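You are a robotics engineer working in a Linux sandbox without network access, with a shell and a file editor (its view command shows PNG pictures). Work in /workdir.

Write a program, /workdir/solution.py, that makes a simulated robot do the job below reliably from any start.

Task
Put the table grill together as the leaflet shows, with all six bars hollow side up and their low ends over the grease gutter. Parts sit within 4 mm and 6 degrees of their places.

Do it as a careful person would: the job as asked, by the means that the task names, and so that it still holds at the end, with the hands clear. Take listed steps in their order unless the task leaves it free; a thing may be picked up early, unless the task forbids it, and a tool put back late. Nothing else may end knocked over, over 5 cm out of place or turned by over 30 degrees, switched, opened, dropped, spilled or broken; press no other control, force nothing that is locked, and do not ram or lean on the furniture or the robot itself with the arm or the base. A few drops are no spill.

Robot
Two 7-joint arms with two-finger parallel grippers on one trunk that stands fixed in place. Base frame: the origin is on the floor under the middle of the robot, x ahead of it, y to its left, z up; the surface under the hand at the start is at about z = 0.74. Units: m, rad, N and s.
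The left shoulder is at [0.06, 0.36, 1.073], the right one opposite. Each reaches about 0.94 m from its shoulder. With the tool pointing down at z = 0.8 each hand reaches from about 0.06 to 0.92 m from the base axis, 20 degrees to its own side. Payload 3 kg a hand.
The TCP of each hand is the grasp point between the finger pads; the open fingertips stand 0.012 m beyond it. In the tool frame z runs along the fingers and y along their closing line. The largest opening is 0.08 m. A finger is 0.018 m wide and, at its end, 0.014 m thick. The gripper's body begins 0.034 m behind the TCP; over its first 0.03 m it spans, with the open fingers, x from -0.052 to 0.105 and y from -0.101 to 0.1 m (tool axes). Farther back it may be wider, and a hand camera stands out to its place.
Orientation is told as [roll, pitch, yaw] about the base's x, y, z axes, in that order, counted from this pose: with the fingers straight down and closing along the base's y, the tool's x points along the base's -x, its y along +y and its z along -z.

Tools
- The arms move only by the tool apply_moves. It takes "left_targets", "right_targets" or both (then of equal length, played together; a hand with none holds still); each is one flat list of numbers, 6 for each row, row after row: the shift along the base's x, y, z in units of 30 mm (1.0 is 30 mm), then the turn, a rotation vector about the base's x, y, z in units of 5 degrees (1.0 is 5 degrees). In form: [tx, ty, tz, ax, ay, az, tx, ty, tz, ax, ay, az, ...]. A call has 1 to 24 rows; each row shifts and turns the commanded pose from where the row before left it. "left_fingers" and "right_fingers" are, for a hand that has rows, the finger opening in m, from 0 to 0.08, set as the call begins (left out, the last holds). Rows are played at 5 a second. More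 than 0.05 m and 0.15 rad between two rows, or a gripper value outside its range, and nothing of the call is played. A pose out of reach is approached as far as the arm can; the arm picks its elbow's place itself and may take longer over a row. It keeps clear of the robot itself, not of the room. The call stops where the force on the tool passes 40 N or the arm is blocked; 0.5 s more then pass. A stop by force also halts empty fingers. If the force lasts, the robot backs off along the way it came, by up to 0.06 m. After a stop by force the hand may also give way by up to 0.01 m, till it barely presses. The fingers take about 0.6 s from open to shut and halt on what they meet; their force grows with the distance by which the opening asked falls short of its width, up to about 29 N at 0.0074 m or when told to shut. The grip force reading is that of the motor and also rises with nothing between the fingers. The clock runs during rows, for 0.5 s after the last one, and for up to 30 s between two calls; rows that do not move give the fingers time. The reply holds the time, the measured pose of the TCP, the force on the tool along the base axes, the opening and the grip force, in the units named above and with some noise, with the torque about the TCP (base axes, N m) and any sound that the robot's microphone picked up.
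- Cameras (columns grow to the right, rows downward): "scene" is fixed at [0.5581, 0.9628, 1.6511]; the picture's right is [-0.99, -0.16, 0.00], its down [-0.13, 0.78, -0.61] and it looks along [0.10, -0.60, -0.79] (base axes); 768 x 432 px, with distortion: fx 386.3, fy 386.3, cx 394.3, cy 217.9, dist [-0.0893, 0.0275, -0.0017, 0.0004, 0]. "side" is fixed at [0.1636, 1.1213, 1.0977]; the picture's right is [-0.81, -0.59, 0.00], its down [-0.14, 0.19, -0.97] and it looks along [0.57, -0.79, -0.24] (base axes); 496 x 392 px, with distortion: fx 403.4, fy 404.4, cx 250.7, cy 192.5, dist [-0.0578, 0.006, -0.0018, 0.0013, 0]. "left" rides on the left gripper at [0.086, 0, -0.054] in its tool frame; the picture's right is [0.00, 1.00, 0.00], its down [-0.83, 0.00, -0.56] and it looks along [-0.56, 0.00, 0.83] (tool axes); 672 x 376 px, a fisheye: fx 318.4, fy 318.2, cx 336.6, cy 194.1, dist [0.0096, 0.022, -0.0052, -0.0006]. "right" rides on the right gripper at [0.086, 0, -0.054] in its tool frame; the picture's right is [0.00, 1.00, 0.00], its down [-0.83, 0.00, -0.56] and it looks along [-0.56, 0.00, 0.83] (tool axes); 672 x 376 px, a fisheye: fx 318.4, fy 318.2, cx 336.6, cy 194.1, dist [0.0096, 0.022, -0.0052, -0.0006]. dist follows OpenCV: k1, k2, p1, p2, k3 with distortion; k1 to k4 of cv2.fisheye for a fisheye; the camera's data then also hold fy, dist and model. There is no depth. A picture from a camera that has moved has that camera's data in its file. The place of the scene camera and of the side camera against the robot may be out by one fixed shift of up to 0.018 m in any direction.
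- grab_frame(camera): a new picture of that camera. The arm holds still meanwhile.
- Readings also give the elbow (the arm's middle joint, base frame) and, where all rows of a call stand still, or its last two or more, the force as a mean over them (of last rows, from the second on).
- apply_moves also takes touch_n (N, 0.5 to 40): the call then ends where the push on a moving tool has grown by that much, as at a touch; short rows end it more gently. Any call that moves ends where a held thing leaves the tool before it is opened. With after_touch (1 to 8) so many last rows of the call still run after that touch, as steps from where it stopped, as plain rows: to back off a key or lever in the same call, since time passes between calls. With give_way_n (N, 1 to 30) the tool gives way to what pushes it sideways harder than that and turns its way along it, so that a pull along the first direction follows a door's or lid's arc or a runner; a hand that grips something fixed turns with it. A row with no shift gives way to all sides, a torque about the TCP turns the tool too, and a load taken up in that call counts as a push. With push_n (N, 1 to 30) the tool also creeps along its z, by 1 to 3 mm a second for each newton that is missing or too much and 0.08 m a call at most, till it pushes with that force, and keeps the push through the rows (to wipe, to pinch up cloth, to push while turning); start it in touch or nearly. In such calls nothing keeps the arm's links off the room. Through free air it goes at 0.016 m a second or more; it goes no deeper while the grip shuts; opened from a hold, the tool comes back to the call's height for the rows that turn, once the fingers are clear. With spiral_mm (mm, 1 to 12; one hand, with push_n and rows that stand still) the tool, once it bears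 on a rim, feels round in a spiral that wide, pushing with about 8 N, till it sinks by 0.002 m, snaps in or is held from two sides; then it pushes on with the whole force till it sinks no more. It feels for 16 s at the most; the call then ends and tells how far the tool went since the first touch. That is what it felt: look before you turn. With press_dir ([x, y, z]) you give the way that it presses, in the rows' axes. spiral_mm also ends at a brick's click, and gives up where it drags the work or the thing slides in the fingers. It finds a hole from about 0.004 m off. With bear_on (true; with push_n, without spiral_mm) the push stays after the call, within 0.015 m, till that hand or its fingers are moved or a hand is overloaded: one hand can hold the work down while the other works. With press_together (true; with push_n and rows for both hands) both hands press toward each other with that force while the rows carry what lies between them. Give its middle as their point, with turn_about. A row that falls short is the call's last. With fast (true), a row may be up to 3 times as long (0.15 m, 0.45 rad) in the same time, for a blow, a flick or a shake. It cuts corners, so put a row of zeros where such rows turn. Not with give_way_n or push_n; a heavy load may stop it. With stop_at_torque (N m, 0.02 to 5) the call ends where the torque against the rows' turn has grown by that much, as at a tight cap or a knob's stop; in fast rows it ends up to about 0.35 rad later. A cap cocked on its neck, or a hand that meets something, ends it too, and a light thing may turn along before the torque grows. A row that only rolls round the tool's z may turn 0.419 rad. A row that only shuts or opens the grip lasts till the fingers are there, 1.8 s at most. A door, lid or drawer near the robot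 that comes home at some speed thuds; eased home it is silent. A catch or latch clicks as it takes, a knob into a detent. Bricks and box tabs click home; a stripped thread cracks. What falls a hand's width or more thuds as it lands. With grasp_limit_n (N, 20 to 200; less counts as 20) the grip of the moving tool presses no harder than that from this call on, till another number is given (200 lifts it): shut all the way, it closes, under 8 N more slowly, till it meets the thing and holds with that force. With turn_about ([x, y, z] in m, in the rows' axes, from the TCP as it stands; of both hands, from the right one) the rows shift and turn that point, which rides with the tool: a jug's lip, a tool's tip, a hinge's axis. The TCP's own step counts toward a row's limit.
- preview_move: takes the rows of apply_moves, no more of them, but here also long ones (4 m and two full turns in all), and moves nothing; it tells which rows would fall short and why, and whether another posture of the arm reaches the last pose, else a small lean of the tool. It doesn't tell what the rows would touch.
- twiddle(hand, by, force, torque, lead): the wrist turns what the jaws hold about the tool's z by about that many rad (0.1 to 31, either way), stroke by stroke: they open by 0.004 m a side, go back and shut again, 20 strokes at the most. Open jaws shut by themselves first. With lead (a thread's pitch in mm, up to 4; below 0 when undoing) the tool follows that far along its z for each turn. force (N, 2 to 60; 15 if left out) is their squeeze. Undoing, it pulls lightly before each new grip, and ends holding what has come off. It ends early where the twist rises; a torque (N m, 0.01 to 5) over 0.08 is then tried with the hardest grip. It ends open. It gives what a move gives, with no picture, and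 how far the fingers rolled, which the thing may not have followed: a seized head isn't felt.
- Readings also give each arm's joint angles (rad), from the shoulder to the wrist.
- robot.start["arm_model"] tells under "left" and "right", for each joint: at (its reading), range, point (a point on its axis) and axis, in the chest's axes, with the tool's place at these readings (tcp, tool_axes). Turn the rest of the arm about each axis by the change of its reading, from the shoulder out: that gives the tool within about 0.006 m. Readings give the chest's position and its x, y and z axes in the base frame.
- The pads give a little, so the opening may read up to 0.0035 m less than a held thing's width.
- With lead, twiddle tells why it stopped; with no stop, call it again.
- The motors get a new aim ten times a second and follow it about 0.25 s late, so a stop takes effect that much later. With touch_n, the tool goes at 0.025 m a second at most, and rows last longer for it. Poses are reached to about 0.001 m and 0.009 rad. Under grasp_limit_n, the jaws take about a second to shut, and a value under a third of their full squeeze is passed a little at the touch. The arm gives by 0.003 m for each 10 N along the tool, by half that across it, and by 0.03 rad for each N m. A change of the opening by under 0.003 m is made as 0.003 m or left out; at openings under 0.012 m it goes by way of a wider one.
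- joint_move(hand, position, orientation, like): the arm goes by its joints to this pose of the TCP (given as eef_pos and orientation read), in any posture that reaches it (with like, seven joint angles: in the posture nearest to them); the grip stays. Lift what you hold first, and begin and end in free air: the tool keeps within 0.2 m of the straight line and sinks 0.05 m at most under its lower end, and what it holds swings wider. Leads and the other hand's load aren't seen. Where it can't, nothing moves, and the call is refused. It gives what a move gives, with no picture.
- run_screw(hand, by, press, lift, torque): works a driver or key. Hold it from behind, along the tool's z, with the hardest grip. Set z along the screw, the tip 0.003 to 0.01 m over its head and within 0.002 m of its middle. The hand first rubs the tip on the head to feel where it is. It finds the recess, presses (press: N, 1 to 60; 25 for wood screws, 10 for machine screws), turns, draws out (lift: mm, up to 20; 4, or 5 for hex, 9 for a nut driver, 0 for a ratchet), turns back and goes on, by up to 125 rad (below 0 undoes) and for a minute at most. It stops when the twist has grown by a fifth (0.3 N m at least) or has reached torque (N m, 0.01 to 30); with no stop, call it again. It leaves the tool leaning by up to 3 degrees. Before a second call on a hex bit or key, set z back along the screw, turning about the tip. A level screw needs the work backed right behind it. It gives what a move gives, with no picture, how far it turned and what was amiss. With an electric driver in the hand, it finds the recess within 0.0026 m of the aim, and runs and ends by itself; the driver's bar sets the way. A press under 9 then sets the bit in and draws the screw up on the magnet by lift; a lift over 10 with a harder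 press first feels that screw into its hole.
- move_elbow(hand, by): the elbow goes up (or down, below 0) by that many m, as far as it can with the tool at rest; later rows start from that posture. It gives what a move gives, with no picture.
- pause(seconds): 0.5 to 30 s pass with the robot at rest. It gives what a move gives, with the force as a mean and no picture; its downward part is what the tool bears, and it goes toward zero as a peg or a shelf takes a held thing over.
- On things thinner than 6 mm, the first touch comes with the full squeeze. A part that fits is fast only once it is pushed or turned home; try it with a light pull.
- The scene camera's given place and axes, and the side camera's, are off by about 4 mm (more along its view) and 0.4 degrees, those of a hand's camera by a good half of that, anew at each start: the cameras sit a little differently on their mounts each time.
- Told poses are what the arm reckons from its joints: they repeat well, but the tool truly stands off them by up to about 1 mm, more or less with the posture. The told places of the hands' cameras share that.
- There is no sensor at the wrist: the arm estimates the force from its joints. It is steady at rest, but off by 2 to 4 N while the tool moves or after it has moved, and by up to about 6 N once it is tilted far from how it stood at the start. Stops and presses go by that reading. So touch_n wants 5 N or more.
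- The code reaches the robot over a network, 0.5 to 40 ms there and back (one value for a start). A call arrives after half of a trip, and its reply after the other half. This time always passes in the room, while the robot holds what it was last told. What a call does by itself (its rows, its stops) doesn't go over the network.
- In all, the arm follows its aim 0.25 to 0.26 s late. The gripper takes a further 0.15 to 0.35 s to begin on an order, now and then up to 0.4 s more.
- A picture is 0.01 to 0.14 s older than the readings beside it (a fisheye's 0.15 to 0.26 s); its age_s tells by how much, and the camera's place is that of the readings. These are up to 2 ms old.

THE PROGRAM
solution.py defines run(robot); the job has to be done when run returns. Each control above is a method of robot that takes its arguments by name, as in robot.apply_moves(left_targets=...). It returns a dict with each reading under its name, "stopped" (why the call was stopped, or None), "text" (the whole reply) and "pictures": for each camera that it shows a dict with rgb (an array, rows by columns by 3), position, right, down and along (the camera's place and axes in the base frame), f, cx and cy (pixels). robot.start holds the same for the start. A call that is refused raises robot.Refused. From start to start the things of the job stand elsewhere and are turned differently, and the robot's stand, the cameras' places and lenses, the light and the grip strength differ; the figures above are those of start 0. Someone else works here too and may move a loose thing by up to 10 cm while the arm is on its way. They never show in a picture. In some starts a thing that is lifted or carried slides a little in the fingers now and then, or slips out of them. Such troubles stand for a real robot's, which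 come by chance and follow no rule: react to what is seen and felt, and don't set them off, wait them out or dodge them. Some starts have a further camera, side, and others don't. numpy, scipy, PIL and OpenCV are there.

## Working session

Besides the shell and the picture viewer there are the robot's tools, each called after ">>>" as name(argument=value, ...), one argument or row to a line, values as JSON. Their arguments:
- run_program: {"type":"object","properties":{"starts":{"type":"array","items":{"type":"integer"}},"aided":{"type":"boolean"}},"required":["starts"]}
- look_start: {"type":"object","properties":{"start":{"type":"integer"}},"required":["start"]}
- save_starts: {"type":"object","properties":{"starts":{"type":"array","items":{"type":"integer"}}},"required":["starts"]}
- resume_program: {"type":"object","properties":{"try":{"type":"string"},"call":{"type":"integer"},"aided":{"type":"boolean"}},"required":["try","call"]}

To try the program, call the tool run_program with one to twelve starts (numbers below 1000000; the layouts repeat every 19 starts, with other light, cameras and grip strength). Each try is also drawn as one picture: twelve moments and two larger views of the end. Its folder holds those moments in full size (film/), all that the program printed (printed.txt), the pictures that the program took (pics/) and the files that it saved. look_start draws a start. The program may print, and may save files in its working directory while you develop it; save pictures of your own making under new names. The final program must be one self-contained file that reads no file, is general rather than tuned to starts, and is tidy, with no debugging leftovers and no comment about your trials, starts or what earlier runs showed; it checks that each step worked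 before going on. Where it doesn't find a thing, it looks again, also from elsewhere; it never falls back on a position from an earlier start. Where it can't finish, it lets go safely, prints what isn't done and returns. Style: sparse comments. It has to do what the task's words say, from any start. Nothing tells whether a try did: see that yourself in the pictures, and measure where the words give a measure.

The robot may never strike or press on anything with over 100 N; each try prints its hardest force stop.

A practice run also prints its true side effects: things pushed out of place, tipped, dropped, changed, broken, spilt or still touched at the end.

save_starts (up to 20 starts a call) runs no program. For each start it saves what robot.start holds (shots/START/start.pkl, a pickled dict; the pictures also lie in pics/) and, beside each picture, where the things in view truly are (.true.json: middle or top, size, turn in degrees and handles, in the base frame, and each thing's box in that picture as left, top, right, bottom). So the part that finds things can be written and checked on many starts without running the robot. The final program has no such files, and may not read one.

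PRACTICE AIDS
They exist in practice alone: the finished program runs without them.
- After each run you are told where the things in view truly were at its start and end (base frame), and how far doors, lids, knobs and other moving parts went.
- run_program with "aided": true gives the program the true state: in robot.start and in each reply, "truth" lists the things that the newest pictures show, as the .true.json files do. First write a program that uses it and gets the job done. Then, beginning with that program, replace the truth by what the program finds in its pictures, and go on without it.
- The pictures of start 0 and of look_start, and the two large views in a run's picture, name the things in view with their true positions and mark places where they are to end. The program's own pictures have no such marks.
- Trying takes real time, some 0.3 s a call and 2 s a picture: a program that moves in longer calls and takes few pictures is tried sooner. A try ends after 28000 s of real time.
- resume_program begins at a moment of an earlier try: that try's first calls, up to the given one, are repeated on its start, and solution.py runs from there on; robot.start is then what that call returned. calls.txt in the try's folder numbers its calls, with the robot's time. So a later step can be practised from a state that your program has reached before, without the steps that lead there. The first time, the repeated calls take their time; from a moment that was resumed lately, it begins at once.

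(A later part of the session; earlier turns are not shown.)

View /workdir/dev/m1.png

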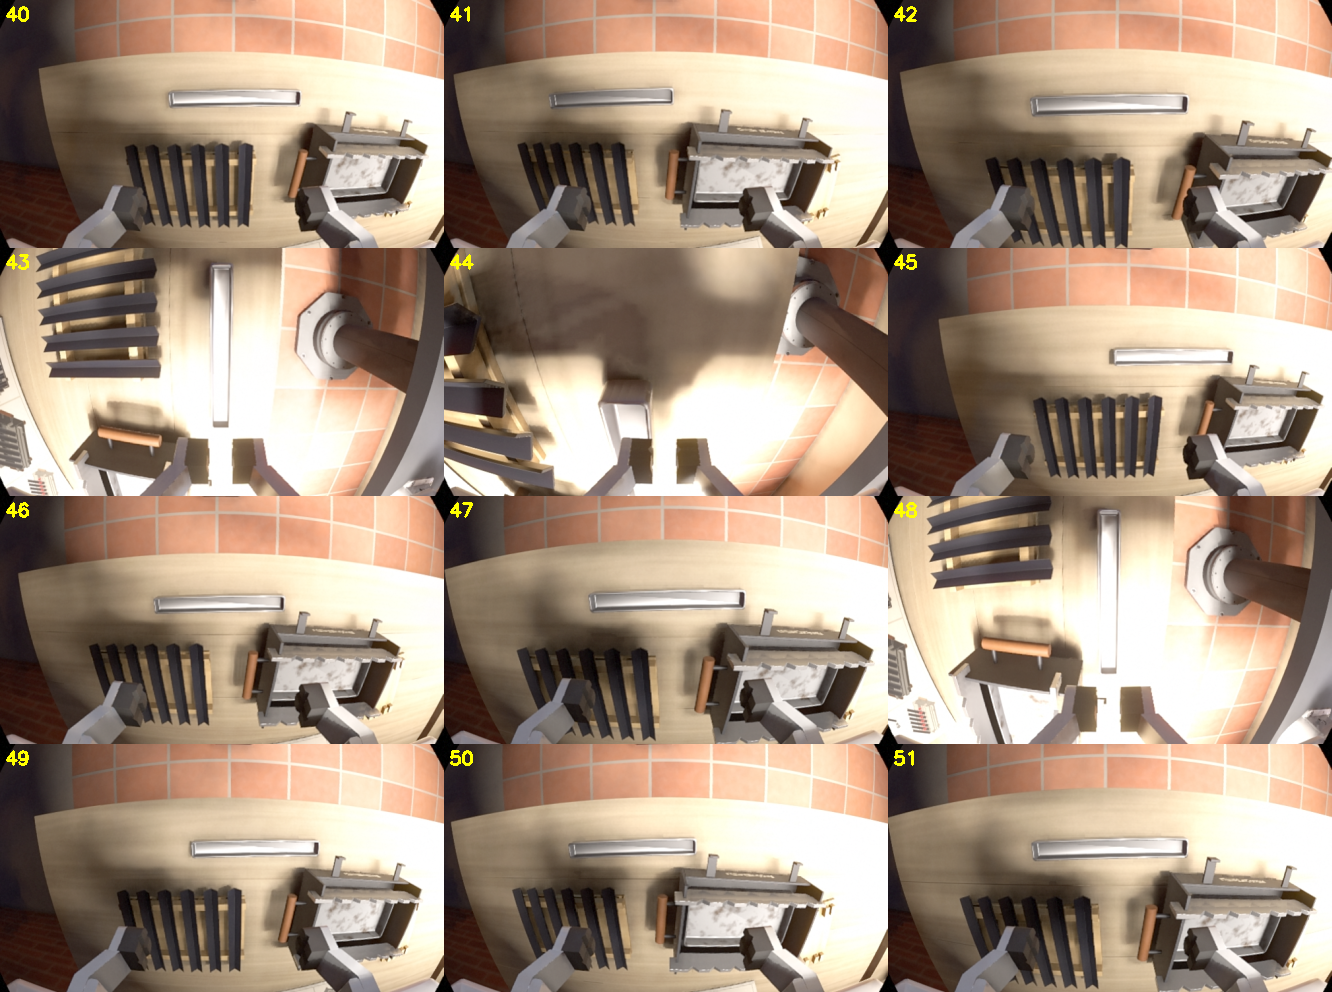

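```bash
cd /workdir && cat dev/build.sh && dev/build.sh && wc -l solution.py && awk 'length>120' solution.py | head && cp solution.py dev/final_v8.py && rm -rf dev/src_v8 && cp -r src dev/src_v8 && diff dev/final_v7.py solution.py
```

```text
#!/bin/bash
# usage: build.sh [extra files...]
cd /workdir
python3 - "$@" <<'P'
import sys,glob
parts=[open(f).read().strip('\n') for f in sorted(glob.glob('/workdir/src/[a-z]_*.py'))+sys.argv[1:]]
open('/workdir/solution.py','w').write('\n\n\n'.join(parts)+'\n')
P
python3 -m py_compile solution.py; rm -rf __pycache__; wc -l solution.py
1716 solution.py
1716 solution.py
873,874c873,874
<     def astray(self):
<         """The placed parts that are off and can still be got at."""
---
>     def uppermost(self):
>         """The placed parts that can still be got at."""
876,877c876,880
<         return [part for part in placed if part.kind is placed[-1].kind and part.corrections < 5
<                 and not part.sits(2.0 + 0.4 * part.corrections, 3)]
---
>         return [part for part in placed if part.kind is placed[-1].kind]
> 
>     def astray(self):
>         return [part for part in self.uppermost()
>                 if part.corrections < 5 and not part.sits(2.0 + 0.4 * part.corrections, 3)]
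1347,1348c1350,1354
<         may_have_slid = thing is not scene.brazier and not misses
<         if fit.support < SEEN - 0.1 * misses or may_have_slid and outdone(fit, shape, views[-1:], doubt, blockers):
---
>         seen, may_have_slid = fit.support > SEEN - 0.1 * misses, thing is not scene.brazier and not misses
>         hidden = fit.count < 20 or misses == 2 and not seen
>         if hidden:
>             return
>         if not seen or may_have_slid and outdone(fit, shape, views[-1:], doubt, blockers):
1579,1580c1585,1588
<         """Slides the brazier by fingers hooked behind its wall, or by a pinch that takes some weight off its feet."""
<         brazier, opening = self.scene.brazier, DIP_OPENING if hooks else PINCH_OPENING
---
>         """Slides the brazier by fingers hooked behind its wall, or by a pinch that takes some weight off its feet.
>         With parts in it, it has to go slowly, or it shakes them out of place."""
>         brazier, load = self.scene.brazier, self.scene.uppermost()
>         opening = DIP_OPENING if hooks else PINCH_OPENING
1592c1600
<             arm.follow([eased @ arm.aim, eased @ end, end], 0.008)
---
>             arm.follow([eased @ arm.aim, eased @ end, end], 0.001 if load else 0.008)
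1596a1605,1606
>         if load:
>             self.inspect(arm, load)
```

>>> run_program(
  starts=[388,389,390,391,392,393,394,395,396,397,398,399],
)

```text
start 388: the program ran to its end; ended at 533 s after 274 calls; force stops 0; side effects: none; picture: runs/080_start388/film.png
truly, at the start (base frame, m): table brazier middle [0.781, 0.201, 0.789], turned 0.0 degrees; coal pan middle [0.662, 0.708, 0.754], turned -67.0 degrees; grease gutter middle [0.711, 0.34, 0.75], turned -4.0 degrees; notched rail middle [0.785, 0.512, 0.771], turned 4.0 degrees; notched rail middle [0.788, 0.462, 0.771], turned 4.0 degrees; grill bar middle [0.639, -0.035, 0.769], turned -56.0 degrees; grill bar middle [0.661, -0.068, 0.769], turned -56.0 degrees; grill bar middle [0.683, -0.102, 0.769], turned -56.0 degrees; grill bar middle [0.706, -0.135, 0.769], turned -56.0 degrees; grill bar middle [0.728, -0.168, 0.769], turned -56.0 degrees; grill bar middle [0.75, -0.202, 0.769], turned -56.0 degrees; notched block middle [0.695, -0.118, 0.754], turned -56.0 degrees
truly, at the end (base frame, m): table brazier middle [0.724, 0.143, 0.789], turned -1.0 degrees; coal pan middle [0.724, 0.161, 0.778], turned -1.0 degrees; grease gutter middle [0.724, 0.062, 0.808], turned 180.0 degrees; notched rail middle [0.724, 0.101, 0.823], turned 0.0 degrees; notched rail middle [0.726, 0.221, 0.831], turned 0.0 degrees; grill bar middle [0.742, 0.15, 0.846], turned 179.0 degrees; grill bar middle [0.814, 0.148, 0.846], turned 179.0 degrees; grill bar middle [0.778, 0.148, 0.846], turned 179.0 degrees; grill bar middle [0.634, 0.148, 0.846], turned -1.0 degrees; grill bar middle [0.67, 0.148, 0.846], turned -1.0 degrees; grill bar middle [0.706, 0.148, 0.846], turned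 -1.0 degrees
Trying again: the fingers did not get hold of the bar.
The grill is put together.

start 389: the program ran to its end; ended at 412 s after 192 calls; force stops 0; side effects: none; picture: runs/080_start389/film.png
truly, at the start (base frame, m): table brazier middle [0.813, 0.06, 0.789], turned -85.0 degrees; coal pan middle [0.749, 0.505, 0.754], turned 57.0 degrees; grease gutter middle [0.623, 0.169, 0.75], turned -86.0 degrees; notched rail middle [0.821, 0.329, 0.771], turned 6.0 degrees; notched rail middle [0.827, 0.279, 0.771], turned 6.0 degrees; grill bar middle [0.742, -0.182, 0.769], turned -95.0 degrees; grill bar middle [0.738, -0.222, 0.769], turned -95.0 degrees; grill bar middle [0.734, -0.262, 0.769], turned -95.0 degrees; grill bar middle [0.731, -0.301, 0.769], turned -95.0 degrees; grill bar middle [0.727, -0.341, 0.769], turned -95.0 degrees; grill bar middle [0.724, -0.381, 0.769], turned -95.0 degrees; slotted block middle [0.824, 0.304, 0.752], turned -84.0 degrees; notched block middle [0.733, -0.281, 0.754], turned -95.0 degrees
truly, at the end (base frame, m): table brazier middle [0.695, 0.062, 0.789], turned -85.0 degrees; coal pan middle [0.713, 0.063, 0.778], turned 96.0 degrees; grease gutter middle [0.603, 0.308, 0.75], turned -90.0 degrees; notched rail middle [0.764, 0.307, 0.769], turned 15.0 degrees; notched rail middle [0.654, 0.058, 0.823], turned -85.0 degrees; grill bar middle [0.742, -0.182, 0.769], turned -95.0 degrees; grill bar middle [0.738, -0.222, 0.769], turned -95.0 degrees; grill bar middle [0.734, -0.262, 0.769], turned -95.0 degrees; grill bar middle [0.731, -0.301, 0.769], turned -95.0 degrees; grill bar middle [0.727, -0.341, 0.769], turned -95.0 degrees; grill bar middle [0.724, -0.381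, 0.769], turned -95.0 degrees
Trying again: the left arm was stopped on its way.
Trying again: the rail has left the fingers.
Trying again: the rail has left the fingers.
Stopping: the rail could not be found.
Not in place: 1 x rail, 1 x gutter, 6 x bar

start 390: the program ran to its end; ended at 536 s after 276 calls; force stops 0; side effects: none; picture: runs/080_start390/film.png
truly, at the start (base frame, m): table brazier middle [0.823, 0.221, 0.789], turned 80.0 degrees; coal pan middle [0.765, 0.692, 0.754], turned 153.0 degrees; grease gutter middle [0.646, 0.213, 0.75], turned -92.0 degrees; notched rail middle [0.751, 0.51, 0.771], turned 3.0 degrees; notched rail middle [0.753, 0.46, 0.771], turned 3.0 degrees; grill bar middle [0.791, -0.05, 0.769], turned -120.0 degrees; grill bar middle [0.771, -0.084, 0.769], turned -120.0 degrees; grill bar middle [0.751, -0.119, 0.769], turned -120.0 degrees; grill bar middle [0.731, -0.154, 0.769], turned -120.0 degrees; grill bar middle [0.711, -0.188, 0.769], turned -120.0 degrees; grill bar middle [0.691, -0.223, 0.769], turned -120.0 degrees; notched block middle [0.741, -0.136, 0.754], turned -120.0 degrees; slotted block middle [0.752, 0.485, 0.752], turned -87.0 degrees
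truly, at the end (base frame, m): table brazier middle [0.703, 0.205, 0.789], turned 81.0 degrees; coal pan middle [0.686, 0.207, 0.778], turned -99.0 degrees; grease gutter middle [0.783, 0.192, 0.808], turned -99.0 degrees; notched rail middle [0.745, 0.199, 0.823], turned -99.0 degrees; notched rail middle [0.627, 0.219, 0.831], turned -100.0 degrees; grill bar middle [0.695, 0.189, 0.846], turned -99.0 degrees; grill bar middle [0.701, 0.225, 0.846], turned -99.0 degrees; grill bar middle [0.707, 0.26, 0.846], turned -99.0 degrees; grill bar middle [0.712, 0.296, 0.846], turned -99.0 degrees; grill bar middle [0.684, 0.118, 0.846], turned -99.0 degrees; grill bar middle [0.69, 0.154, 0.846], turned -99.0 degrees
The grill is put together.

start 391: the program ran to its end; ended at 473 s after 250 calls; force stops 0; side effects: none; picture: runs/080_start391/film.png
truly, at the start (base frame, m): table brazier middle [0.737, 0.09, 0.789], turned -90.0 degrees; coal pan middle [0.755, 0.532, 0.754], turned 10.0 degrees; grease gutter middle [0.578, 0.156, 0.75], turned -101.0 degrees; notched rail middle [0.723, 0.372, 0.771], turned -5.0 degrees; notched rail middle [0.719, 0.322, 0.771], turned -5.0 degrees; grill bar middle [0.826, -0.196, 0.769], turned -123.0 degrees; grill bar middle [0.804, -0.229, 0.769], turned -123.0 degrees; grill bar middle [0.782, -0.263, 0.769], turned -123.0 degrees; grill bar middle [0.76, -0.296, 0.769], turned -123.0 degrees; grill bar middle [0.738, -0.33, 0.769], turned -123.0 degrees; grill bar middle [0.716, -0.363, 0.769], turned -123.0 degrees; slotted block middle [0.721, 0.347, 0.752], turned -95.0 degrees; notched block middle [0.771, -0.28, 0.754], turned -123.0 degrees
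truly, at the end (base frame, m): table brazier middle [0.737, 0.09, 0.789], turned -90.0 degrees; coal pan middle [0.754, 0.091, 0.778], turned -90.0 degrees; grease gutter middle [0.655, 0.09, 0.808], turned -90.0 degrees; notched rail middle [0.814, 0.091, 0.831], turned -90.0 degrees; notched rail middle [0.695, 0.09, 0.823], turned -90.0 degrees; grill bar middle [0.742, 0.0, 0.846], turned -90.0 degrees; grill bar middle [0.742, 0.072, 0.846], turned -90.0 degrees; grill bar middle [0.741, 0.036, 0.846], turned -90.0 degrees; grill bar middle [0.742, 0.108, 0.846], turned -90.0 degrees; grill bar middle [0.742, 0.144, 0.846], turned -90.0 degrees; grill bar middle [0.741, 0.18, 0.846], turned -90.0 degrees
The grill is put together.

start 392: the program ran to its end; ended at 562 s after 283 calls; force stops 0; side effects: none; picture: runs/080_start392/film.png
truly, at the start (base frame, m): table brazier middle [0.803, 0.229, 0.789], turned -93.0 degrees; coal pan middle [0.846, 0.674, 0.754], turned 50.0 degrees; grease gutter middle [0.574, -0.094, 0.75], turned -85.0 degrees; notched rail middle [0.674, 0.48, 0.771], turned 2.0 degrees; notched rail middle [0.675, 0.43, 0.771], turned 2.0 degrees; grill bar middle [0.721, 0.017, 0.769], turned -86.0 degrees; grill bar middle [0.723, -0.023, 0.769], turned -86.0 degrees; grill bar middle [0.726, -0.062, 0.769], turned -86.0 degrees; grill bar middle [0.729, -0.102, 0.769], turned -86.0 degrees; grill bar middle [0.731, -0.142, 0.769], turned -86.0 degrees; grill bar middle [0.734, -0.182, 0.769], turned -86.0 degrees; notched block middle [0.727, -0.082, 0.754], turned -86.0 degrees; slotted block middle [0.674, 0.455, 0.752], turned -88.0 degrees
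truly, at the end (base frame, m): table brazier middle [0.605, 0.195, 0.789], turned -93.0 degrees; coal pan middle [0.622, 0.193, 0.778], turned 87.0 degrees; grease gutter middle [0.524, 0.199, 0.808], turned -92.0 degrees; notched rail middle [0.682, 0.191, 0.831], turned -93.0 degrees; notched rail middle [0.563, 0.198, 0.823], turned -93.0 degrees; grill bar middle [0.614, 0.285, 0.846], turned 87.0 degrees; grill bar middle [0.608, 0.141, 0.846], turned 87.0 degrees; grill bar middle [0.612, 0.249, 0.846], turned -93.0 degrees; grill bar middle [0.611, 0.177, 0.846], turned 87.0 degrees; grill bar middle [0.606, 0.105, 0.846], turned -93.0 degrees; grill bar middle [0.61, 0.213, 0.846], turned -93.0 degrees; slotted block middle [0.674, 0.455, 0.752], turned -88.0 degrees
Trying again: the rail has left the fingers.
The grill is put together.

start 393: the program ran to its end; ended at 489 s after 257 calls; force stops 0; side effects: none; picture: runs/080_start393/film.png
truly, at the start (base frame, m): table brazier middle [0.818, 0.103, 0.789], turned -87.0 degrees; coal pan middle [0.717, 0.582, 0.754], turned 70.0 degrees; grease gutter middle [0.569, 0.17, 0.75], turned -92.0 degrees; notched rail middle [0.781, 0.374, 0.771], turned 9.0 degrees; notched rail middle [0.789, 0.325, 0.771], turned 9.0 degrees; grill bar middle [0.62, -0.106, 0.769], turned -78.0 degrees; grill bar middle [0.628, -0.145, 0.769], turned -78.0 degrees; grill bar middle [0.636, -0.185, 0.769], turned -78.0 degrees; grill bar middle [0.644, -0.224, 0.769], turned -78.0 degrees; grill bar middle [0.652, -0.263, 0.769], turned -78.0 degrees; grill bar middle [0.66, -0.302, 0.769], turned -78.0 degrees; notched block middle [0.64, -0.204, 0.754], turned -78.0 degrees; slotted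 block middle [0.785, 0.349, 0.752], turned -81.0 degrees
truly, at the end (base frame, m): table brazier middle [0.739, 0.086, 0.789], turned -87.0 degrees; coal pan middle [0.757, 0.087, 0.778], turned 93.0 degrees; grease gutter middle [0.657, 0.082, 0.808], turned -87.0 degrees; notched rail middle [0.816, 0.091, 0.831], turned -87.0 degrees; notched rail middle [0.697, 0.085, 0.823], turned -87.0 degrees; grill bar middle [0.739, 0.177, 0.846], turned -87.0 degrees; grill bar middle [0.741, 0.141, 0.846], turned -87.0 degrees; grill bar middle [0.747, 0.033, 0.846], turned -87.0 degrees; grill bar middle [0.749, -0.003, 0.846], turned -87.0 degrees; grill bar middle [0.745, 0.069, 0.846], turned -87.0 degrees; grill bar middle [0.742, 0.105, 0.846], turned -87.0 degrees
The grill is put together.

start 394: the program ran to its end; ended at 488 s after 250 calls; force stops 0; side effects: none; picture: runs/080_start394/film.png
truly, at the start (base frame, m): table brazier middle [0.743, 0.167, 0.789], turned -95.0 degrees; coal pan middle [0.788, 0.637, 0.754], turned 116.0 degrees; grease gutter middle [0.569, 0.191, 0.75], turned -93.0 degrees; notched rail middle [0.69, 0.423, 0.771], turned 2.0 degrees; notched rail middle [0.691, 0.373, 0.771], turned 2.0 degrees; grill bar middle [0.701, -0.059, 0.769], turned -112.0 degrees; grill bar middle [0.687, -0.096, 0.769], turned -112.0 degrees; grill bar middle [0.672, -0.133, 0.769], turned -112.0 degrees; grill bar middle [0.657, -0.171, 0.769], turned -112.0 degrees; grill bar middle [0.642, -0.208, 0.769], turned -112.0 degrees; grill bar middle [0.628, -0.245, 0.769], turned -112.0 degrees; notched block middle [0.664, -0.152, 0.754], turned -112.0 degrees; slotted block middle [0.691, 0.398, 0.752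], turned -88.0 degrees
truly, at the end (base frame, m): table brazier middle [0.743, 0.167, 0.789], turned -95.0 degrees; coal pan middle [0.761, 0.165, 0.778], turned 85.0 degrees; grease gutter middle [0.662, 0.175, 0.808], turned -95.0 degrees; notched rail middle [0.702, 0.17, 0.823], turned -95.0 degrees; notched rail middle [0.82, 0.159, 0.831], turned -95.0 degrees; grill bar middle [0.74, 0.076, 0.846], turned 85.0 degrees; grill bar middle [0.753, 0.22, 0.846], turned -95.0 degrees; grill bar middle [0.75, 0.184, 0.846], turned -95.0 degrees; grill bar middle [0.746, 0.148, 0.846], turned -95.0 degrees; grill bar middle [0.757, 0.256, 0.846], turned -95.0 degrees; grill bar middle [0.743, 0.112, 0.846], turned -95.0 degrees; slotted block middle [0.691, 0.397, 0.752], turned -89.0 degrees
The grill is put together.

start 395: the program ran to its end; ended at 566 s after 291 calls; force stops 0; side effects: none; picture: runs/080_start395/film.png
truly, at the start (base frame, m): table brazier middle [0.768, 0.149, 0.789], turned -179.0 degrees; coal pan middle [0.715, 0.683, 0.754], turned -110.0 degrees; grease gutter middle [0.665, 0.321, 0.75], turned -168.0 degrees; notched rail middle [0.666, 0.49, 0.771], turned 1.0 degrees; notched rail middle [0.667, 0.44, 0.771], turned 1.0 degrees; grill bar middle [0.731, -0.021, 0.769], turned -71.0 degrees; grill bar middle [0.744, -0.059, 0.769], turned -71.0 degrees; grill bar middle [0.757, -0.096, 0.769], turned -71.0 degrees; grill bar middle [0.77, -0.134, 0.769], turned -71.0 degrees; grill bar middle [0.783, -0.172, 0.769], turned -71.0 degrees; grill bar middle [0.796, -0.21, 0.769], turned -71.0 degrees; notched block middle [0.763, -0.115, 0.754], turned -71.0 degrees; slotted block middle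 [0.667, 0.465, 0.752], turned -89.0 degrees
truly, at the end (base frame, m): table brazier middle [0.67, 0.164, 0.789], turned -180.0 degrees; coal pan middle [0.67, 0.146, 0.778], turned -180.0 degrees; grease gutter middle [0.67, 0.245, 0.808], turned 180.0 degrees; notched rail middle [0.67, 0.206, 0.823], turned 0.0 degrees; notched rail middle [0.671, 0.086, 0.831], turned 1.0 degrees; grill bar middle [0.725, 0.159, 0.846], turned 1.0 degrees; grill bar middle [0.761, 0.16, 0.846], turned -179.0 degrees; grill bar middle [0.653, 0.159, 0.846], turned 1.0 degrees; grill bar middle [0.581, 0.158, 0.846], turned 1.0 degrees; grill bar middle [0.617, 0.16, 0.846], turned 1.0 degrees; grill bar middle [0.689, 0.159, 0.846], turned 1.0 degrees; slotted block middle [0.667, 0.465, 0.752], turned -89.0 degrees
The grill is put together.

start 396: the program ran to its end; ended at 542 s after 277 calls; force stops 0; side effects: none; picture: runs/080_start396/film.png
truly, at the start (base frame, m): table brazier middle [0.809, 0.235, 0.789], turned -87.0 degrees; coal pan middle [0.776, 0.673, 0.754], turned -128.0 degrees; grease gutter middle [0.628, 0.2, 0.75], turned 113.0 degrees; notched rail middle [0.756, 0.506, 0.771], turned -6.0 degrees; notched rail middle [0.751, 0.456, 0.771], turned -6.0 degrees; grill bar middle [0.694, 0.019, 0.769], turned -90.0 degrees; grill bar middle [0.694, -0.021, 0.769], turned -90.0 degrees; grill bar middle [0.694, -0.061, 0.769], turned -90.0 degrees; grill bar middle [0.694, -0.101, 0.769], turned -90.0 degrees; grill bar middle [0.694, -0.141, 0.769], turned -90.0 degrees; grill bar middle [0.694, -0.181, 0.769], turned -90.0 degrees; notched block middle [0.694, -0.081, 0.754], turned -90.0 degrees; slotted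 block middle [0.754, 0.481, 0.752], turned -96.0 degrees
truly, at the end (base frame, m): table brazier middle [0.611, 0.253, 0.789], turned -87.0 degrees; coal pan middle [0.629, 0.254, 0.778], turned -87.0 degrees; grease gutter middle [0.53, 0.249, 0.808], turned 93.0 degrees; notched rail middle [0.688, 0.257, 0.831], turned -87.0 degrees; notched rail middle [0.568, 0.251, 0.823], turned -87.0 degrees; grill bar middle [0.613, 0.307, 0.846], turned -87.0 degrees; grill bar middle [0.617, 0.235, 0.846], turned -87.0 degrees; grill bar middle [0.611, 0.343, 0.846], turned -87.0 degrees; grill bar middle [0.615, 0.271, 0.846], turned -88.0 degrees; grill bar middle [0.62, 0.164, 0.846], turned -87.0 degrees; grill bar middle [0.618, 0.199, 0.846], turned -88.0 degrees
The grill is put together.

start 397: the program ran to its end; ended at 581 s after 291 calls; force stops 0; side effects: none; picture: runs/080_start397/film.png
truly, at the start (base frame, m): table brazier middle [0.769, 0.052, 0.789], turned -92.0 degrees; coal pan middle [0.765, 0.523, 0.754], turned 100.0 degrees; grease gutter middle [0.581, 0.12, 0.75], turned 95.0 degrees; notched rail middle [0.803, 0.313, 0.771], turned 3.0 degrees; notched rail middle [0.805, 0.263, 0.771], turned 3.0 degrees; grill bar middle [0.758, -0.184, 0.769], turned -98.0 degrees; grill bar middle [0.753, -0.224, 0.769], turned -98.0 degrees; grill bar middle [0.747, -0.263, 0.769], turned -98.0 degrees; grill bar middle [0.742, -0.303, 0.769], turned -98.0 degrees; grill bar middle [0.737, -0.343, 0.769], turned -98.0 degrees; grill bar middle [0.731, -0.382, 0.769], turned -98.0 degrees; slotted block middle [0.804, 0.288, 0.752], turned -87.0 degrees; notched block middle [0.745, -0.283, 0.754], turned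 -98.0 degrees
truly, at the end (base frame, m): table brazier middle [0.674, 0.05, 0.789], turned -92.0 degrees; coal pan middle [0.691, 0.05, 0.778], turned 88.0 degrees; grease gutter middle [0.591, 0.052, 0.808], turned 88.0 degrees; notched rail middle [0.631, 0.051, 0.823], turned -92.0 degrees; notched rail middle [0.751, 0.047, 0.831], turned -92.0 degrees; grill bar middle [0.676, -0.005, 0.846], turned 88.0 degrees; grill bar middle [0.678, 0.031, 0.846], turned -92.0 degrees; grill bar middle [0.68, 0.067, 0.846], turned -92.0 degrees; grill bar middle [0.681, 0.103, 0.846], turned -92.0 degrees; grill bar middle [0.682, 0.139, 0.846], turned -92.0 degrees; grill bar middle [0.675, -0.041, 0.846], turned -92.0 degrees
Trying again: the coal pan is no longer where it was.
The grill is put together.

start 398: the program ran to its end; ended at 532 s after 274 calls; force stops 0; side effects: none; picture: runs/080_start398/film.png
truly, at the start (base frame, m): table brazier middle [0.813, 0.073, 0.789], turned -102.0 degrees; coal pan middle [0.852, 0.469, 0.754], turned 21.0 degrees; grease gutter middle [0.639, 0.054, 0.75], turned 83.0 degrees; notched rail middle [0.74, 0.34, 0.771], turned 0.0 degrees; notched rail middle [0.74, 0.29, 0.771], turned 0.0 degrees; grill bar middle [0.806, -0.187, 0.769], turned -116.0 degrees; grill bar middle [0.789, -0.223, 0.769], turned -116.0 degrees; grill bar middle [0.771, -0.259, 0.769], turned -116.0 degrees; grill bar middle [0.753, -0.295, 0.769], turned -116.0 degrees; grill bar middle [0.736, -0.331, 0.769], turned -116.0 degrees; grill bar middle [0.718, -0.366, 0.769], turned -116.0 degrees; slotted block middle [0.74, 0.315, 0.752], turned -90.0 degrees; notched block middle [0.762, -0.277, 0.754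], turned -116.0 degrees
truly, at the end (base frame, m): table brazier middle [0.677, 0.042, 0.789], turned -101.0 degrees; coal pan middle [0.695, 0.039, 0.778], turned 80.0 degrees; grease gutter middle [0.598, 0.058, 0.808], turned 79.0 degrees; notched rail middle [0.636, 0.05, 0.823], turned -101.0 degrees; notched rail middle [0.754, 0.028, 0.831], turned -101.0 degrees; grill bar middle [0.665, -0.047, 0.846], turned -101.0 degrees; grill bar middle [0.7, 0.129, 0.846], turned -101.0 degrees; grill bar middle [0.672, -0.012, 0.846], turned -101.0 degrees; grill bar middle [0.679, 0.023, 0.846], turned -101.0 degrees; grill bar middle [0.693, 0.094, 0.846], turned -101.0 degrees; grill bar middle [0.686, 0.059, 0.846], turned -101.0 degrees
The grill is put together.

start 399: the program ran to its end; ended at 543 s after 279 calls; force stops 0; side effects: none; picture: runs/080_start399/film.png
truly, at the start (base frame, m): table brazier middle [0.767, 0.216, 0.789], turned -84.0 degrees; coal pan middle [0.732, 0.678, 0.754], turned 143.0 degrees; grease gutter middle [0.57, 0.243, 0.75], turned -99.0 degrees; notched rail middle [0.802, 0.503, 0.771], turned 9.0 degrees; notched rail middle [0.81, 0.454, 0.771], turned 9.0 degrees; grill bar middle [0.696, -0.001, 0.769], turned -88.0 degrees; grill bar middle [0.697, -0.041, 0.769], turned -88.0 degrees; grill bar middle [0.698, -0.081, 0.769], turned -88.0 degrees; grill bar middle [0.699, -0.121, 0.769], turned -88.0 degrees; grill bar middle [0.701, -0.161, 0.769], turned -88.0 degrees; grill bar middle [0.702, -0.201, 0.769], turned -88.0 degrees; notched block middle [0.699, -0.101, 0.754], turned -88.0 degrees
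truly, at the end (base frame, m): table brazier middle [0.767, 0.216, 0.789], turned -84.0 degrees; coal pan middle [0.786, 0.219, 0.778], turned 96.0 degrees; grease gutter middle [0.686, 0.207, 0.808], turned 96.0 degrees; notched rail middle [0.844, 0.224, 0.831], turned -84.0 degrees; notched rail middle [0.725, 0.212, 0.823], turned -84.0 degrees; grill bar middle [0.764, 0.306, 0.846], turned -84.0 degrees; grill bar middle [0.778, 0.163, 0.846], turned -84.0 degrees; grill bar middle [0.774, 0.199, 0.846], turned -84.0 degrees; grill bar middle [0.771, 0.235, 0.846], turned -84.0 degrees; grill bar middle [0.768, 0.27, 0.846], turned -84.0 degrees; grill bar middle [0.781, 0.127, 0.846], turned -84.0 degrees
Trying again: the coal pan has left the fingers.
Trying again: the rail has left the fingers.
The grill is put together.
```

View /workdir/runs/080_start389/film.png

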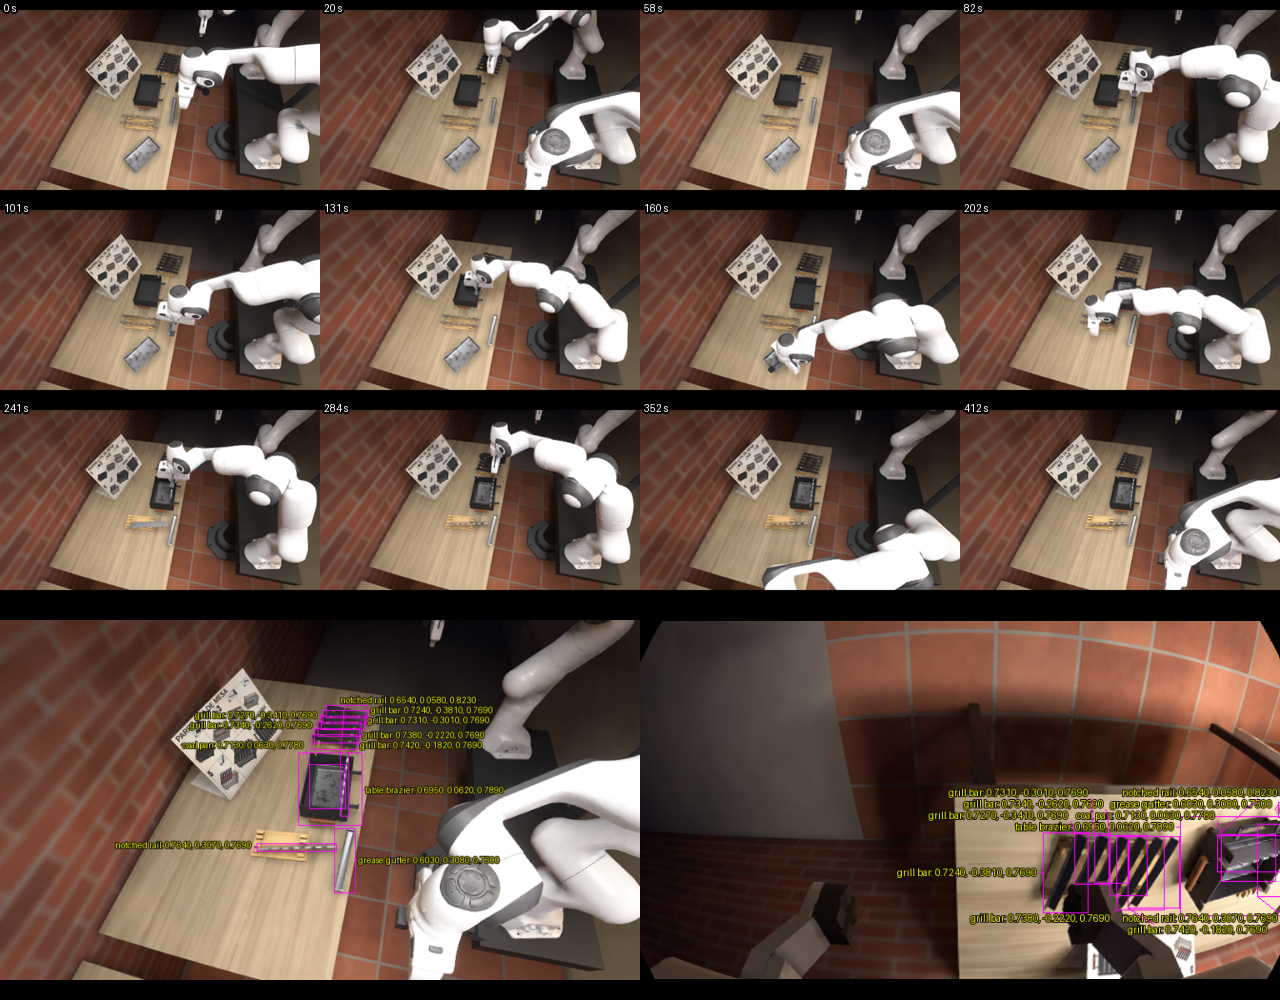

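```bash
cd /workdir && cat runs/080_start389/printed.txt && sed -n 95,200p runs/080_start389/calls.txt | cut -c1-220 && ls runs/080_start389/pics | grep png | tail -50 | tr '\n' ' '
```

```text
Trying again: the left arm was stopped on its way.
Trying again: the rail has left the fingers.
Trying again: the rail has left the fingers.
Stopping: the rail could not be found.
Not in place: 1 x rail, 1 x gutter, 6 x bar
95 213.1 s grab_frame
96 217.9 s apply_moves
97 217.9 s grab_frame
98 221.6 s apply_moves
99 221.6 s grab_frame
100 223.1 s apply_moves
101 228.1 s apply_moves
102 228.1 s grab_frame
103 229.3 s apply_moves
104 231.6 s apply_moves
105 233.3 s apply_moves
106 236.2 s apply_moves
107 241.2 s apply_moves
108 241.2 s grab_frame
109 242.5 s apply_moves
110 245.7 s apply_moves
111 245.7 s grab_frame
112 247.0 s apply_moves
113 249.4 s apply_moves
114 249.4 s grab_frame
115 251.2 s apply_moves
116 253.6 s apply_moves
117 255.7 s apply_moves
118 255.7 s grab_frame
119 260.5 s apply_moves
120 260.5 s grab_frame
121 262.3 s apply_moves
122 268.2 s apply_moves
123 268.2 s grab_frame
124 269.4 s apply_moves
125 270.9 s apply_moves
126 272.6 s apply_moves
127 275.3 s apply_moves
128 280.6 s apply_moves
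129 283.7 s apply_moves
130 290.5 s apply_moves
131 291.8 s apply_moves
132 297.2 s apply_moves
133 298.9 s apply_moves
134 305.2 s apply_moves
135 306.7 s apply_moves
136 306.8 s grab_frame
137 308.7 s apply_moves
138 308.7 s grab_frame
139 312.6 s apply_moves
140 312.6 s grab_frame
141 314.1 s apply_moves
142 314.1 s grab_frame
143 315.6 s apply_moves
144 315.6 s grab_frame
145 319.8 s apply_moves
146 323.6 s apply_moves
147 323.6 s grab_frame
148 326.4 s apply_moves
149 326.4 s grab_frame
150 329.9 s apply_moves
151 333.4 s apply_moves
152 333.5 s grab_frame
153 336.2 s apply_moves
154 336.2 s grab_frame
155 343.3 s apply_moves
156 346.6 s apply_moves
157 346.7 s grab_frame
158 350.2 s apply_moves
159 350.2 s grab_frame
160 351.6 s apply_moves
161 351.6 s grab_frame
162 355.1 s apply_moves
163 355.1 s grab_frame
164 357.6 s apply_moves
165 357.6 s grab_frame
166 360.4 s apply_moves
167 360.4 s grab_frame
168 363.5 s apply_moves
169 366.8 s apply_moves
170 366.8 s grab_frame
171 369.3 s apply_moves
172 369.3 s grab_frame
173 376.1 s apply_moves
174 379.0 s apply_moves
175 379.0 s grab_frame
176 381.7 s apply_moves
177 381.8 s grab_frame
178 385.3 s apply_moves
179 388.8 s apply_moves
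180 388.8 s grab_frame
181 391.6 s apply_moves
182 391.6 s grab_frame
183 398.5 s apply_moves
184 401.9 s apply_moves
185 401.9 s grab_frame
186 403.4 s apply_moves
187 403.4 s grab_frame
188 405.1 s apply_moves
189 405.1 s grab_frame
190 408.7 s apply_moves
191 408.7 s grab_frame
192 412.0 s apply_moves
053_left.png 057_left.png 060_left.png 066_left.png 069_left.png 078_left.png 081_left.png 084_left.png 092_left.png 095_left.png 099_left.png 103_left.png 106_left.png 109_left.png 117_left.png 120_left.png 122_left.png 124_left.png 128_left.png 135_left.png 138_left.png 141_left.png 146_left.png 148_left.png 151_left.png 167_right.png 169_right.png 171_right.png 173_right.png 176_right.png 179_left.png 181_left.png 185_right.png 187_right.png 190_left.png 192_left.png 195_left.png 197_left.png 199_left.png 201_left.png 204_right.png 206_right.png 210_left.png 212_left.png 215_right.png 217_right.png 221_left.png 223_left.png 225_left.png 227_left.png 
```

```bash
cd /workdir && cat dev/mont.py; ls runs/080_start389/pics | grep png | tr '\n' ' '; ls runs/080_start389 runs/080_start389/film; sed -n 60,95p runs/080_start389/calls.txt | tr '\n' ';'
```

```text
import cv2,numpy as np,sys
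def mont(files,cols,out,scale=1.0,labels=None):
    ims=[cv2.imread(f) if isinstance(f,str) else f for f in files]
    ims=[cv2.resize(i,None,fx=scale,fy=scale,interpolation=cv2.INTER_AREA if scale<1 else cv2.INTER_CUBIC) for i in ims]
    h=max(i.shape[0] for i in ims);w=max(i.shape[1] for i in ims)
    rows=(len(ims)+cols-1)//cols
    M=np.zeros((rows*h,cols*w,3),np.uint8)
    for k,i in enumerate(ims):
        r,c=divmod(k,cols);M[r*h:r*h+i.shape[0],c*w:c*w+i.shape[1]]=i
        if labels: cv2.putText(M,str(labels[k]),(c*w+5,r*h+20),0,0.6,(0,255,255),2)
    cv2.imwrite(out,M)
def gam(f,g=0.55):
    i=cv2.imread(f) if isinstance(f,str) else f
    return (255*(i/255.)**g).astype(np.uint8)
000_left.png 000_right.png 000_scene.png 000_side.png 001_left.png 002_right.png 006_left.png 008_left.png 010_left.png 014_right.png 017_right.png 019_right.png 024_left.png 028_right.png 032_left.png 035_left.png 038_left.png 041_left.png 045_left.png 053_left.png 057_left.png 060_left.png 066_left.png 069_left.png 078_left.png 081_left.png 084_left.png 092_left.png 095_left.png 099_left.png 103_left.png 106_left.png 109_left.png 117_left.png 120_left.png 122_left.png 124_left.png 128_left.png 135_left.png 138_left.png 141_left.png 146_left.png 148_left.png 151_left.png 167_right.png 169_right.png 171_right.png 173_right.png 176_right.png 179_left.png 181_left.png 185_right.png 187_right.png 190_left.png 192_left.png 195_left.png 197_left.png 199_left.png 201_left.png 204_right.png 206_right.png 210_left.png 212_left.png 215_right.png 217_right.png 221_left.png 223_left.png 225_left.png 227_left.png runs/080_start389:
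calls.txt
film
film.png
pics
printed.txt
solution.py

runs/080_start389/film:
00_0s.png
01_20s.png
02_58s.png
03_82s.png
04_101s.png
05_131s.png
06_160s.png
07_202s.png
08_241s.png
09_284s.png
10_352s.png
11_412s.png
60 146.0 s grab_frame;61 151.4 s apply_moves;62 151.4 s grab_frame;63 153.0 s apply_moves;64 159.0 s apply_moves;65 159.0 s grab_frame;66 160.2 s apply_moves;67 162.0 s apply_moves;68 163.5 s apply_moves;69 166.4 s apply_moves;70 171.0 s apply_moves;71 171.0 s grab_frame;72 172.3 s apply_moves;73 176.8 s apply_moves;74 176.8 s grab_frame;75 178.1 s apply_moves;76 180.7 s apply_moves;77 180.7 s grab_frame;78 182.3 s apply_moves;79 184.6 s apply_moves;80 187.0 s apply_moves;81 187.0 s grab_frame;82 191.5 s apply_moves;83 191.5 s grab_frame;84 193.0 s apply_moves;85 198.0 s apply_moves;86 198.1 s grab_frame;87 199.3 s apply_moves;88 201.6 s apply_moves;89 203.3 s apply_moves;90 206.2 s apply_moves;91 208.8 s apply_moves;92 211.3 s apply_moves;93 211.3 s grab_frame;94 213.1 s apply_moves;95 213.1 s grab_frame;
```

```bash
cd /workdir && cat src/h_lookout.py
```

```text
SEEN = 0.65


class Lookout:
    """Keeps the scene in step with what the hands' cameras show."""

    def __init__(self, robot):
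        self.arms = [Arm(robot, "left"), Arm(robot, "right")]
        self.scene, self.overview = Scene(), None

    def use(self, arm):
        for other in self.arms:
            if other is not arm and np.linalg.norm((other.pose - other.home)[:3, 3]) > 0.03:
                other.travel(other.home)
        if arm:
            arm.unwind()

    def peer(self, x, ys, distance, arm=None):
        """Pictures of points on the table from above, by default with the arm that is handiest."""
        riders, middle = self.scene.riders, np.array([x, np.mean(ys), TABLE_Z])
        arm = arm or min(self.arms, key=lambda arm: np.linalg.norm(arm.shoulder - middle) - 0.2 * len(riders(arm)))
        self.use(arm)
        views = []
        for y in ys:
            views.append(arm.overlook(np.array([x, y, TABLE_Z]), DOWNWARD, None if riders(arm) else 0.08, distance))
            views[-1].load = [(part.shape, part.pose) for part in riders(arm)]
        return views

    def scan(self, x, arm):
        return self.peer(x, (0.56, 0.27) if arm.side > 0 else (-0.26, 0.02), 0.38, arm)

    def survey(self):
        first, views = [arm.look() for arm in self.arms], []
        for arm, start in zip(self.arms, first):
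            own = self.scan(0.72, arm)
            views += own
            for opening in (0.03, 0.05, 0.015):
                arm.fingers(opening)
                own.append(arm.look())
                if calibrate([start] + own):
                    break
        self.scene.front, self.overview = table_front(first + views), Plan(views)

    def plans(self, thing):
        """Ever more pictures to search for a thing in, beginning where it was last seen."""
        if thing.seat is None:
            yield self.overview
        else:
            last = thing.pose[:2, 3]
            yield Plan(self.peer(last[0], last[1] + np.array([-0.06, 0.06]), 0.36), last - 0.18, last + 0.18)
        for x in (0.76, 0.66, 0.82):
            self.overview = Plan([view for arm in self.arms for view in self.scan(x, arm)])
            yield self.overview

    def spot(self, thing, plan, aside):
        """Takes a closer look wherever a plan seems to show a lost thing. Tells whether it was there.
        More is asked of a rail, whose notches fit nearly as well a step further on."""
        scene = self.scene
        for berth in scene.search(thing, plan)[:4]:
            views = self.peer(berth.pose[0, 3], [berth.pose[1, 3] + aside], 0.3)
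            fit = either_way(scene.whole(thing), berth.pose, views, thing.doubt, scene.blockers(thing))
            if fit.support > (0.76 if thing.kind is RAIL_KIND else SEEN) and (fit.merit > 1.5 or not thing.flat):
                roll = np.arcsin(fit.pose[2, 1])
                thing.put(fit.pose @ turn(x=-roll if abs(roll) < 7 * DEG else 0), berth.carrier)
                thing.place, thing.lost = berth.place, False
                return True
        return False

    def find(self, thing):
        for plan, aside in zip(self.plans(thing), (0, 0.07, -0.07, 0)):
            if self.spot(thing, plan, aside):
                return
            if thing.kind is RAIL_KIND:
                thing.become(FLAT_KIND)
                if self.spot(thing, plan, aside):
                    return
                thing.become(RAIL_KIND)
        raise Stuck(f"the {thing.name} could not be found")

    def locate(self, thing, views, doubted=()):
        """Updates the pose of something that stands on the table from the last view, and lines up the others.
        The doubted parts on it have no say. Less is asked where it was missed before and then found again."""
        scene, before = self.scene, thing.pose
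        doubt = spread(3, 3, 0.7, 0, 0, 1) if len(views) == 1 else spread(2, 2, 0.7, 0, 0, 0.5)
        blockers = scene.blockers(thing) + [(part.shape, part.pose) for part in doubted]
        shape, misses = scene.whole(thing, doubted), sum(close(before, pose, 4, 2) for pose in thing.missed_at[-2:])
        fit = Fit(shape, thing.settled, views[-1:], doubt, blockers)
        seen, may_have_slid = fit.support > SEEN - 0.1 * misses, thing is not scene.brazier and not misses
        hidden = fit.count < 20 or misses == 2 and not seen
        if hidden:
            return
        if not seen or may_have_slid and outdone(fit, shape, views[-1:], doubt, blockers):
            thing.lost = True
            thing.missed_at.append(before)
            raise Trouble(f"the {thing.name} is no longer where it was")
        thing.put(fit.pose)
        for view in views[:-1]:
            view.tool = fit.pose @ inv(before) @ view.tool

    def watch(self, view):
        """Makes sure that the things which a picture shows well have not been moved."""
        scene = self.scene
        for thing in scene.things:
            if thing.carrier is None and thing.shape.edges.size + len(scene.riders(thing)):
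                shape = scene.whole(thing)
                if view.sees(carry(thing.pose, shape.points)).mean() > 0.6:
                    self.locate(thing, [view])

    def measure(self, part, views, doubt):
        """Updates the seat of a part on its carrier. Tells whether it was seen there."""
        fit = Fit(part.shape, part.pose, views, doubt, self.scene.blockers(part))
        if fit.support > SEEN:
            part.put(fit.pose, part.carrier)
        return fit.support > SEEN

    def check_hold(self, arm, part):
        if arm.opening < 1.2 * MM:
            part.put(part.pose)
            part.lost = True
            raise Trouble(f"the {part.name} has left the fingers")

    def look_holding(self, arm, part):
        """Takes a picture, and updates how the part lies in the fingers. It may have slid along or down."""
        self.check_hold(arm, part)
        view, blockers, pivot = arm.look(), self.scene.blockers(), inv(part.seat)
        steady = Fit(part.shape, part.pose, [view], spread(1.5, 0.3, 0.7, 1, 0.7, 0.3), blockers, 8, pivot)
        slid = Fit(part.shape, part.pose, [view], spread(6, 0.4, 4, 3, 6, 0.3), blockers, 32, pivot)
        along, _, up = (inv(steady.pose) @ slid.pose)[:3, 3] / MM
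        fit = slid if up < 1 and slid.merit > steady.merit + 0.1 + 0.04 * abs(along) else steady
        if steady.count > 15:
            if fit.support < 0.5:
                part.askew = True
                raise Trouble(f"the {part.name} lies askew in the fingers")
            part.put(fit.pose, arm)
        view.load = [(part.shape, part.pose)]
        return view

    def inspect(self, arm, parts):
        """Measures how parts sit, the most doubtful one being first; from two sides where one seems to be off."""
        views, centre = [], np.mean([part.pose[:3, 3] for part in parts], axis=0)
        for yaw in (0, -40 * DEG * np.sign(wrap(arm.heading(arm.pose)[0] + arm.side))):
            views.append(arm.overlook(centre, turn(z=yaw) @ arm.pose))
            self.locate(self.scene.brazier, views, parts[:1])
            unseen = [part for part in parts if not self.measure(part, views, part.kind.play)]
            parts = [part for part in parts if part in unseen or not part.sits(1.5, 2)]
            if not parts:
                return
        for part in unseen:
            part.place, part.lost = None, True
```

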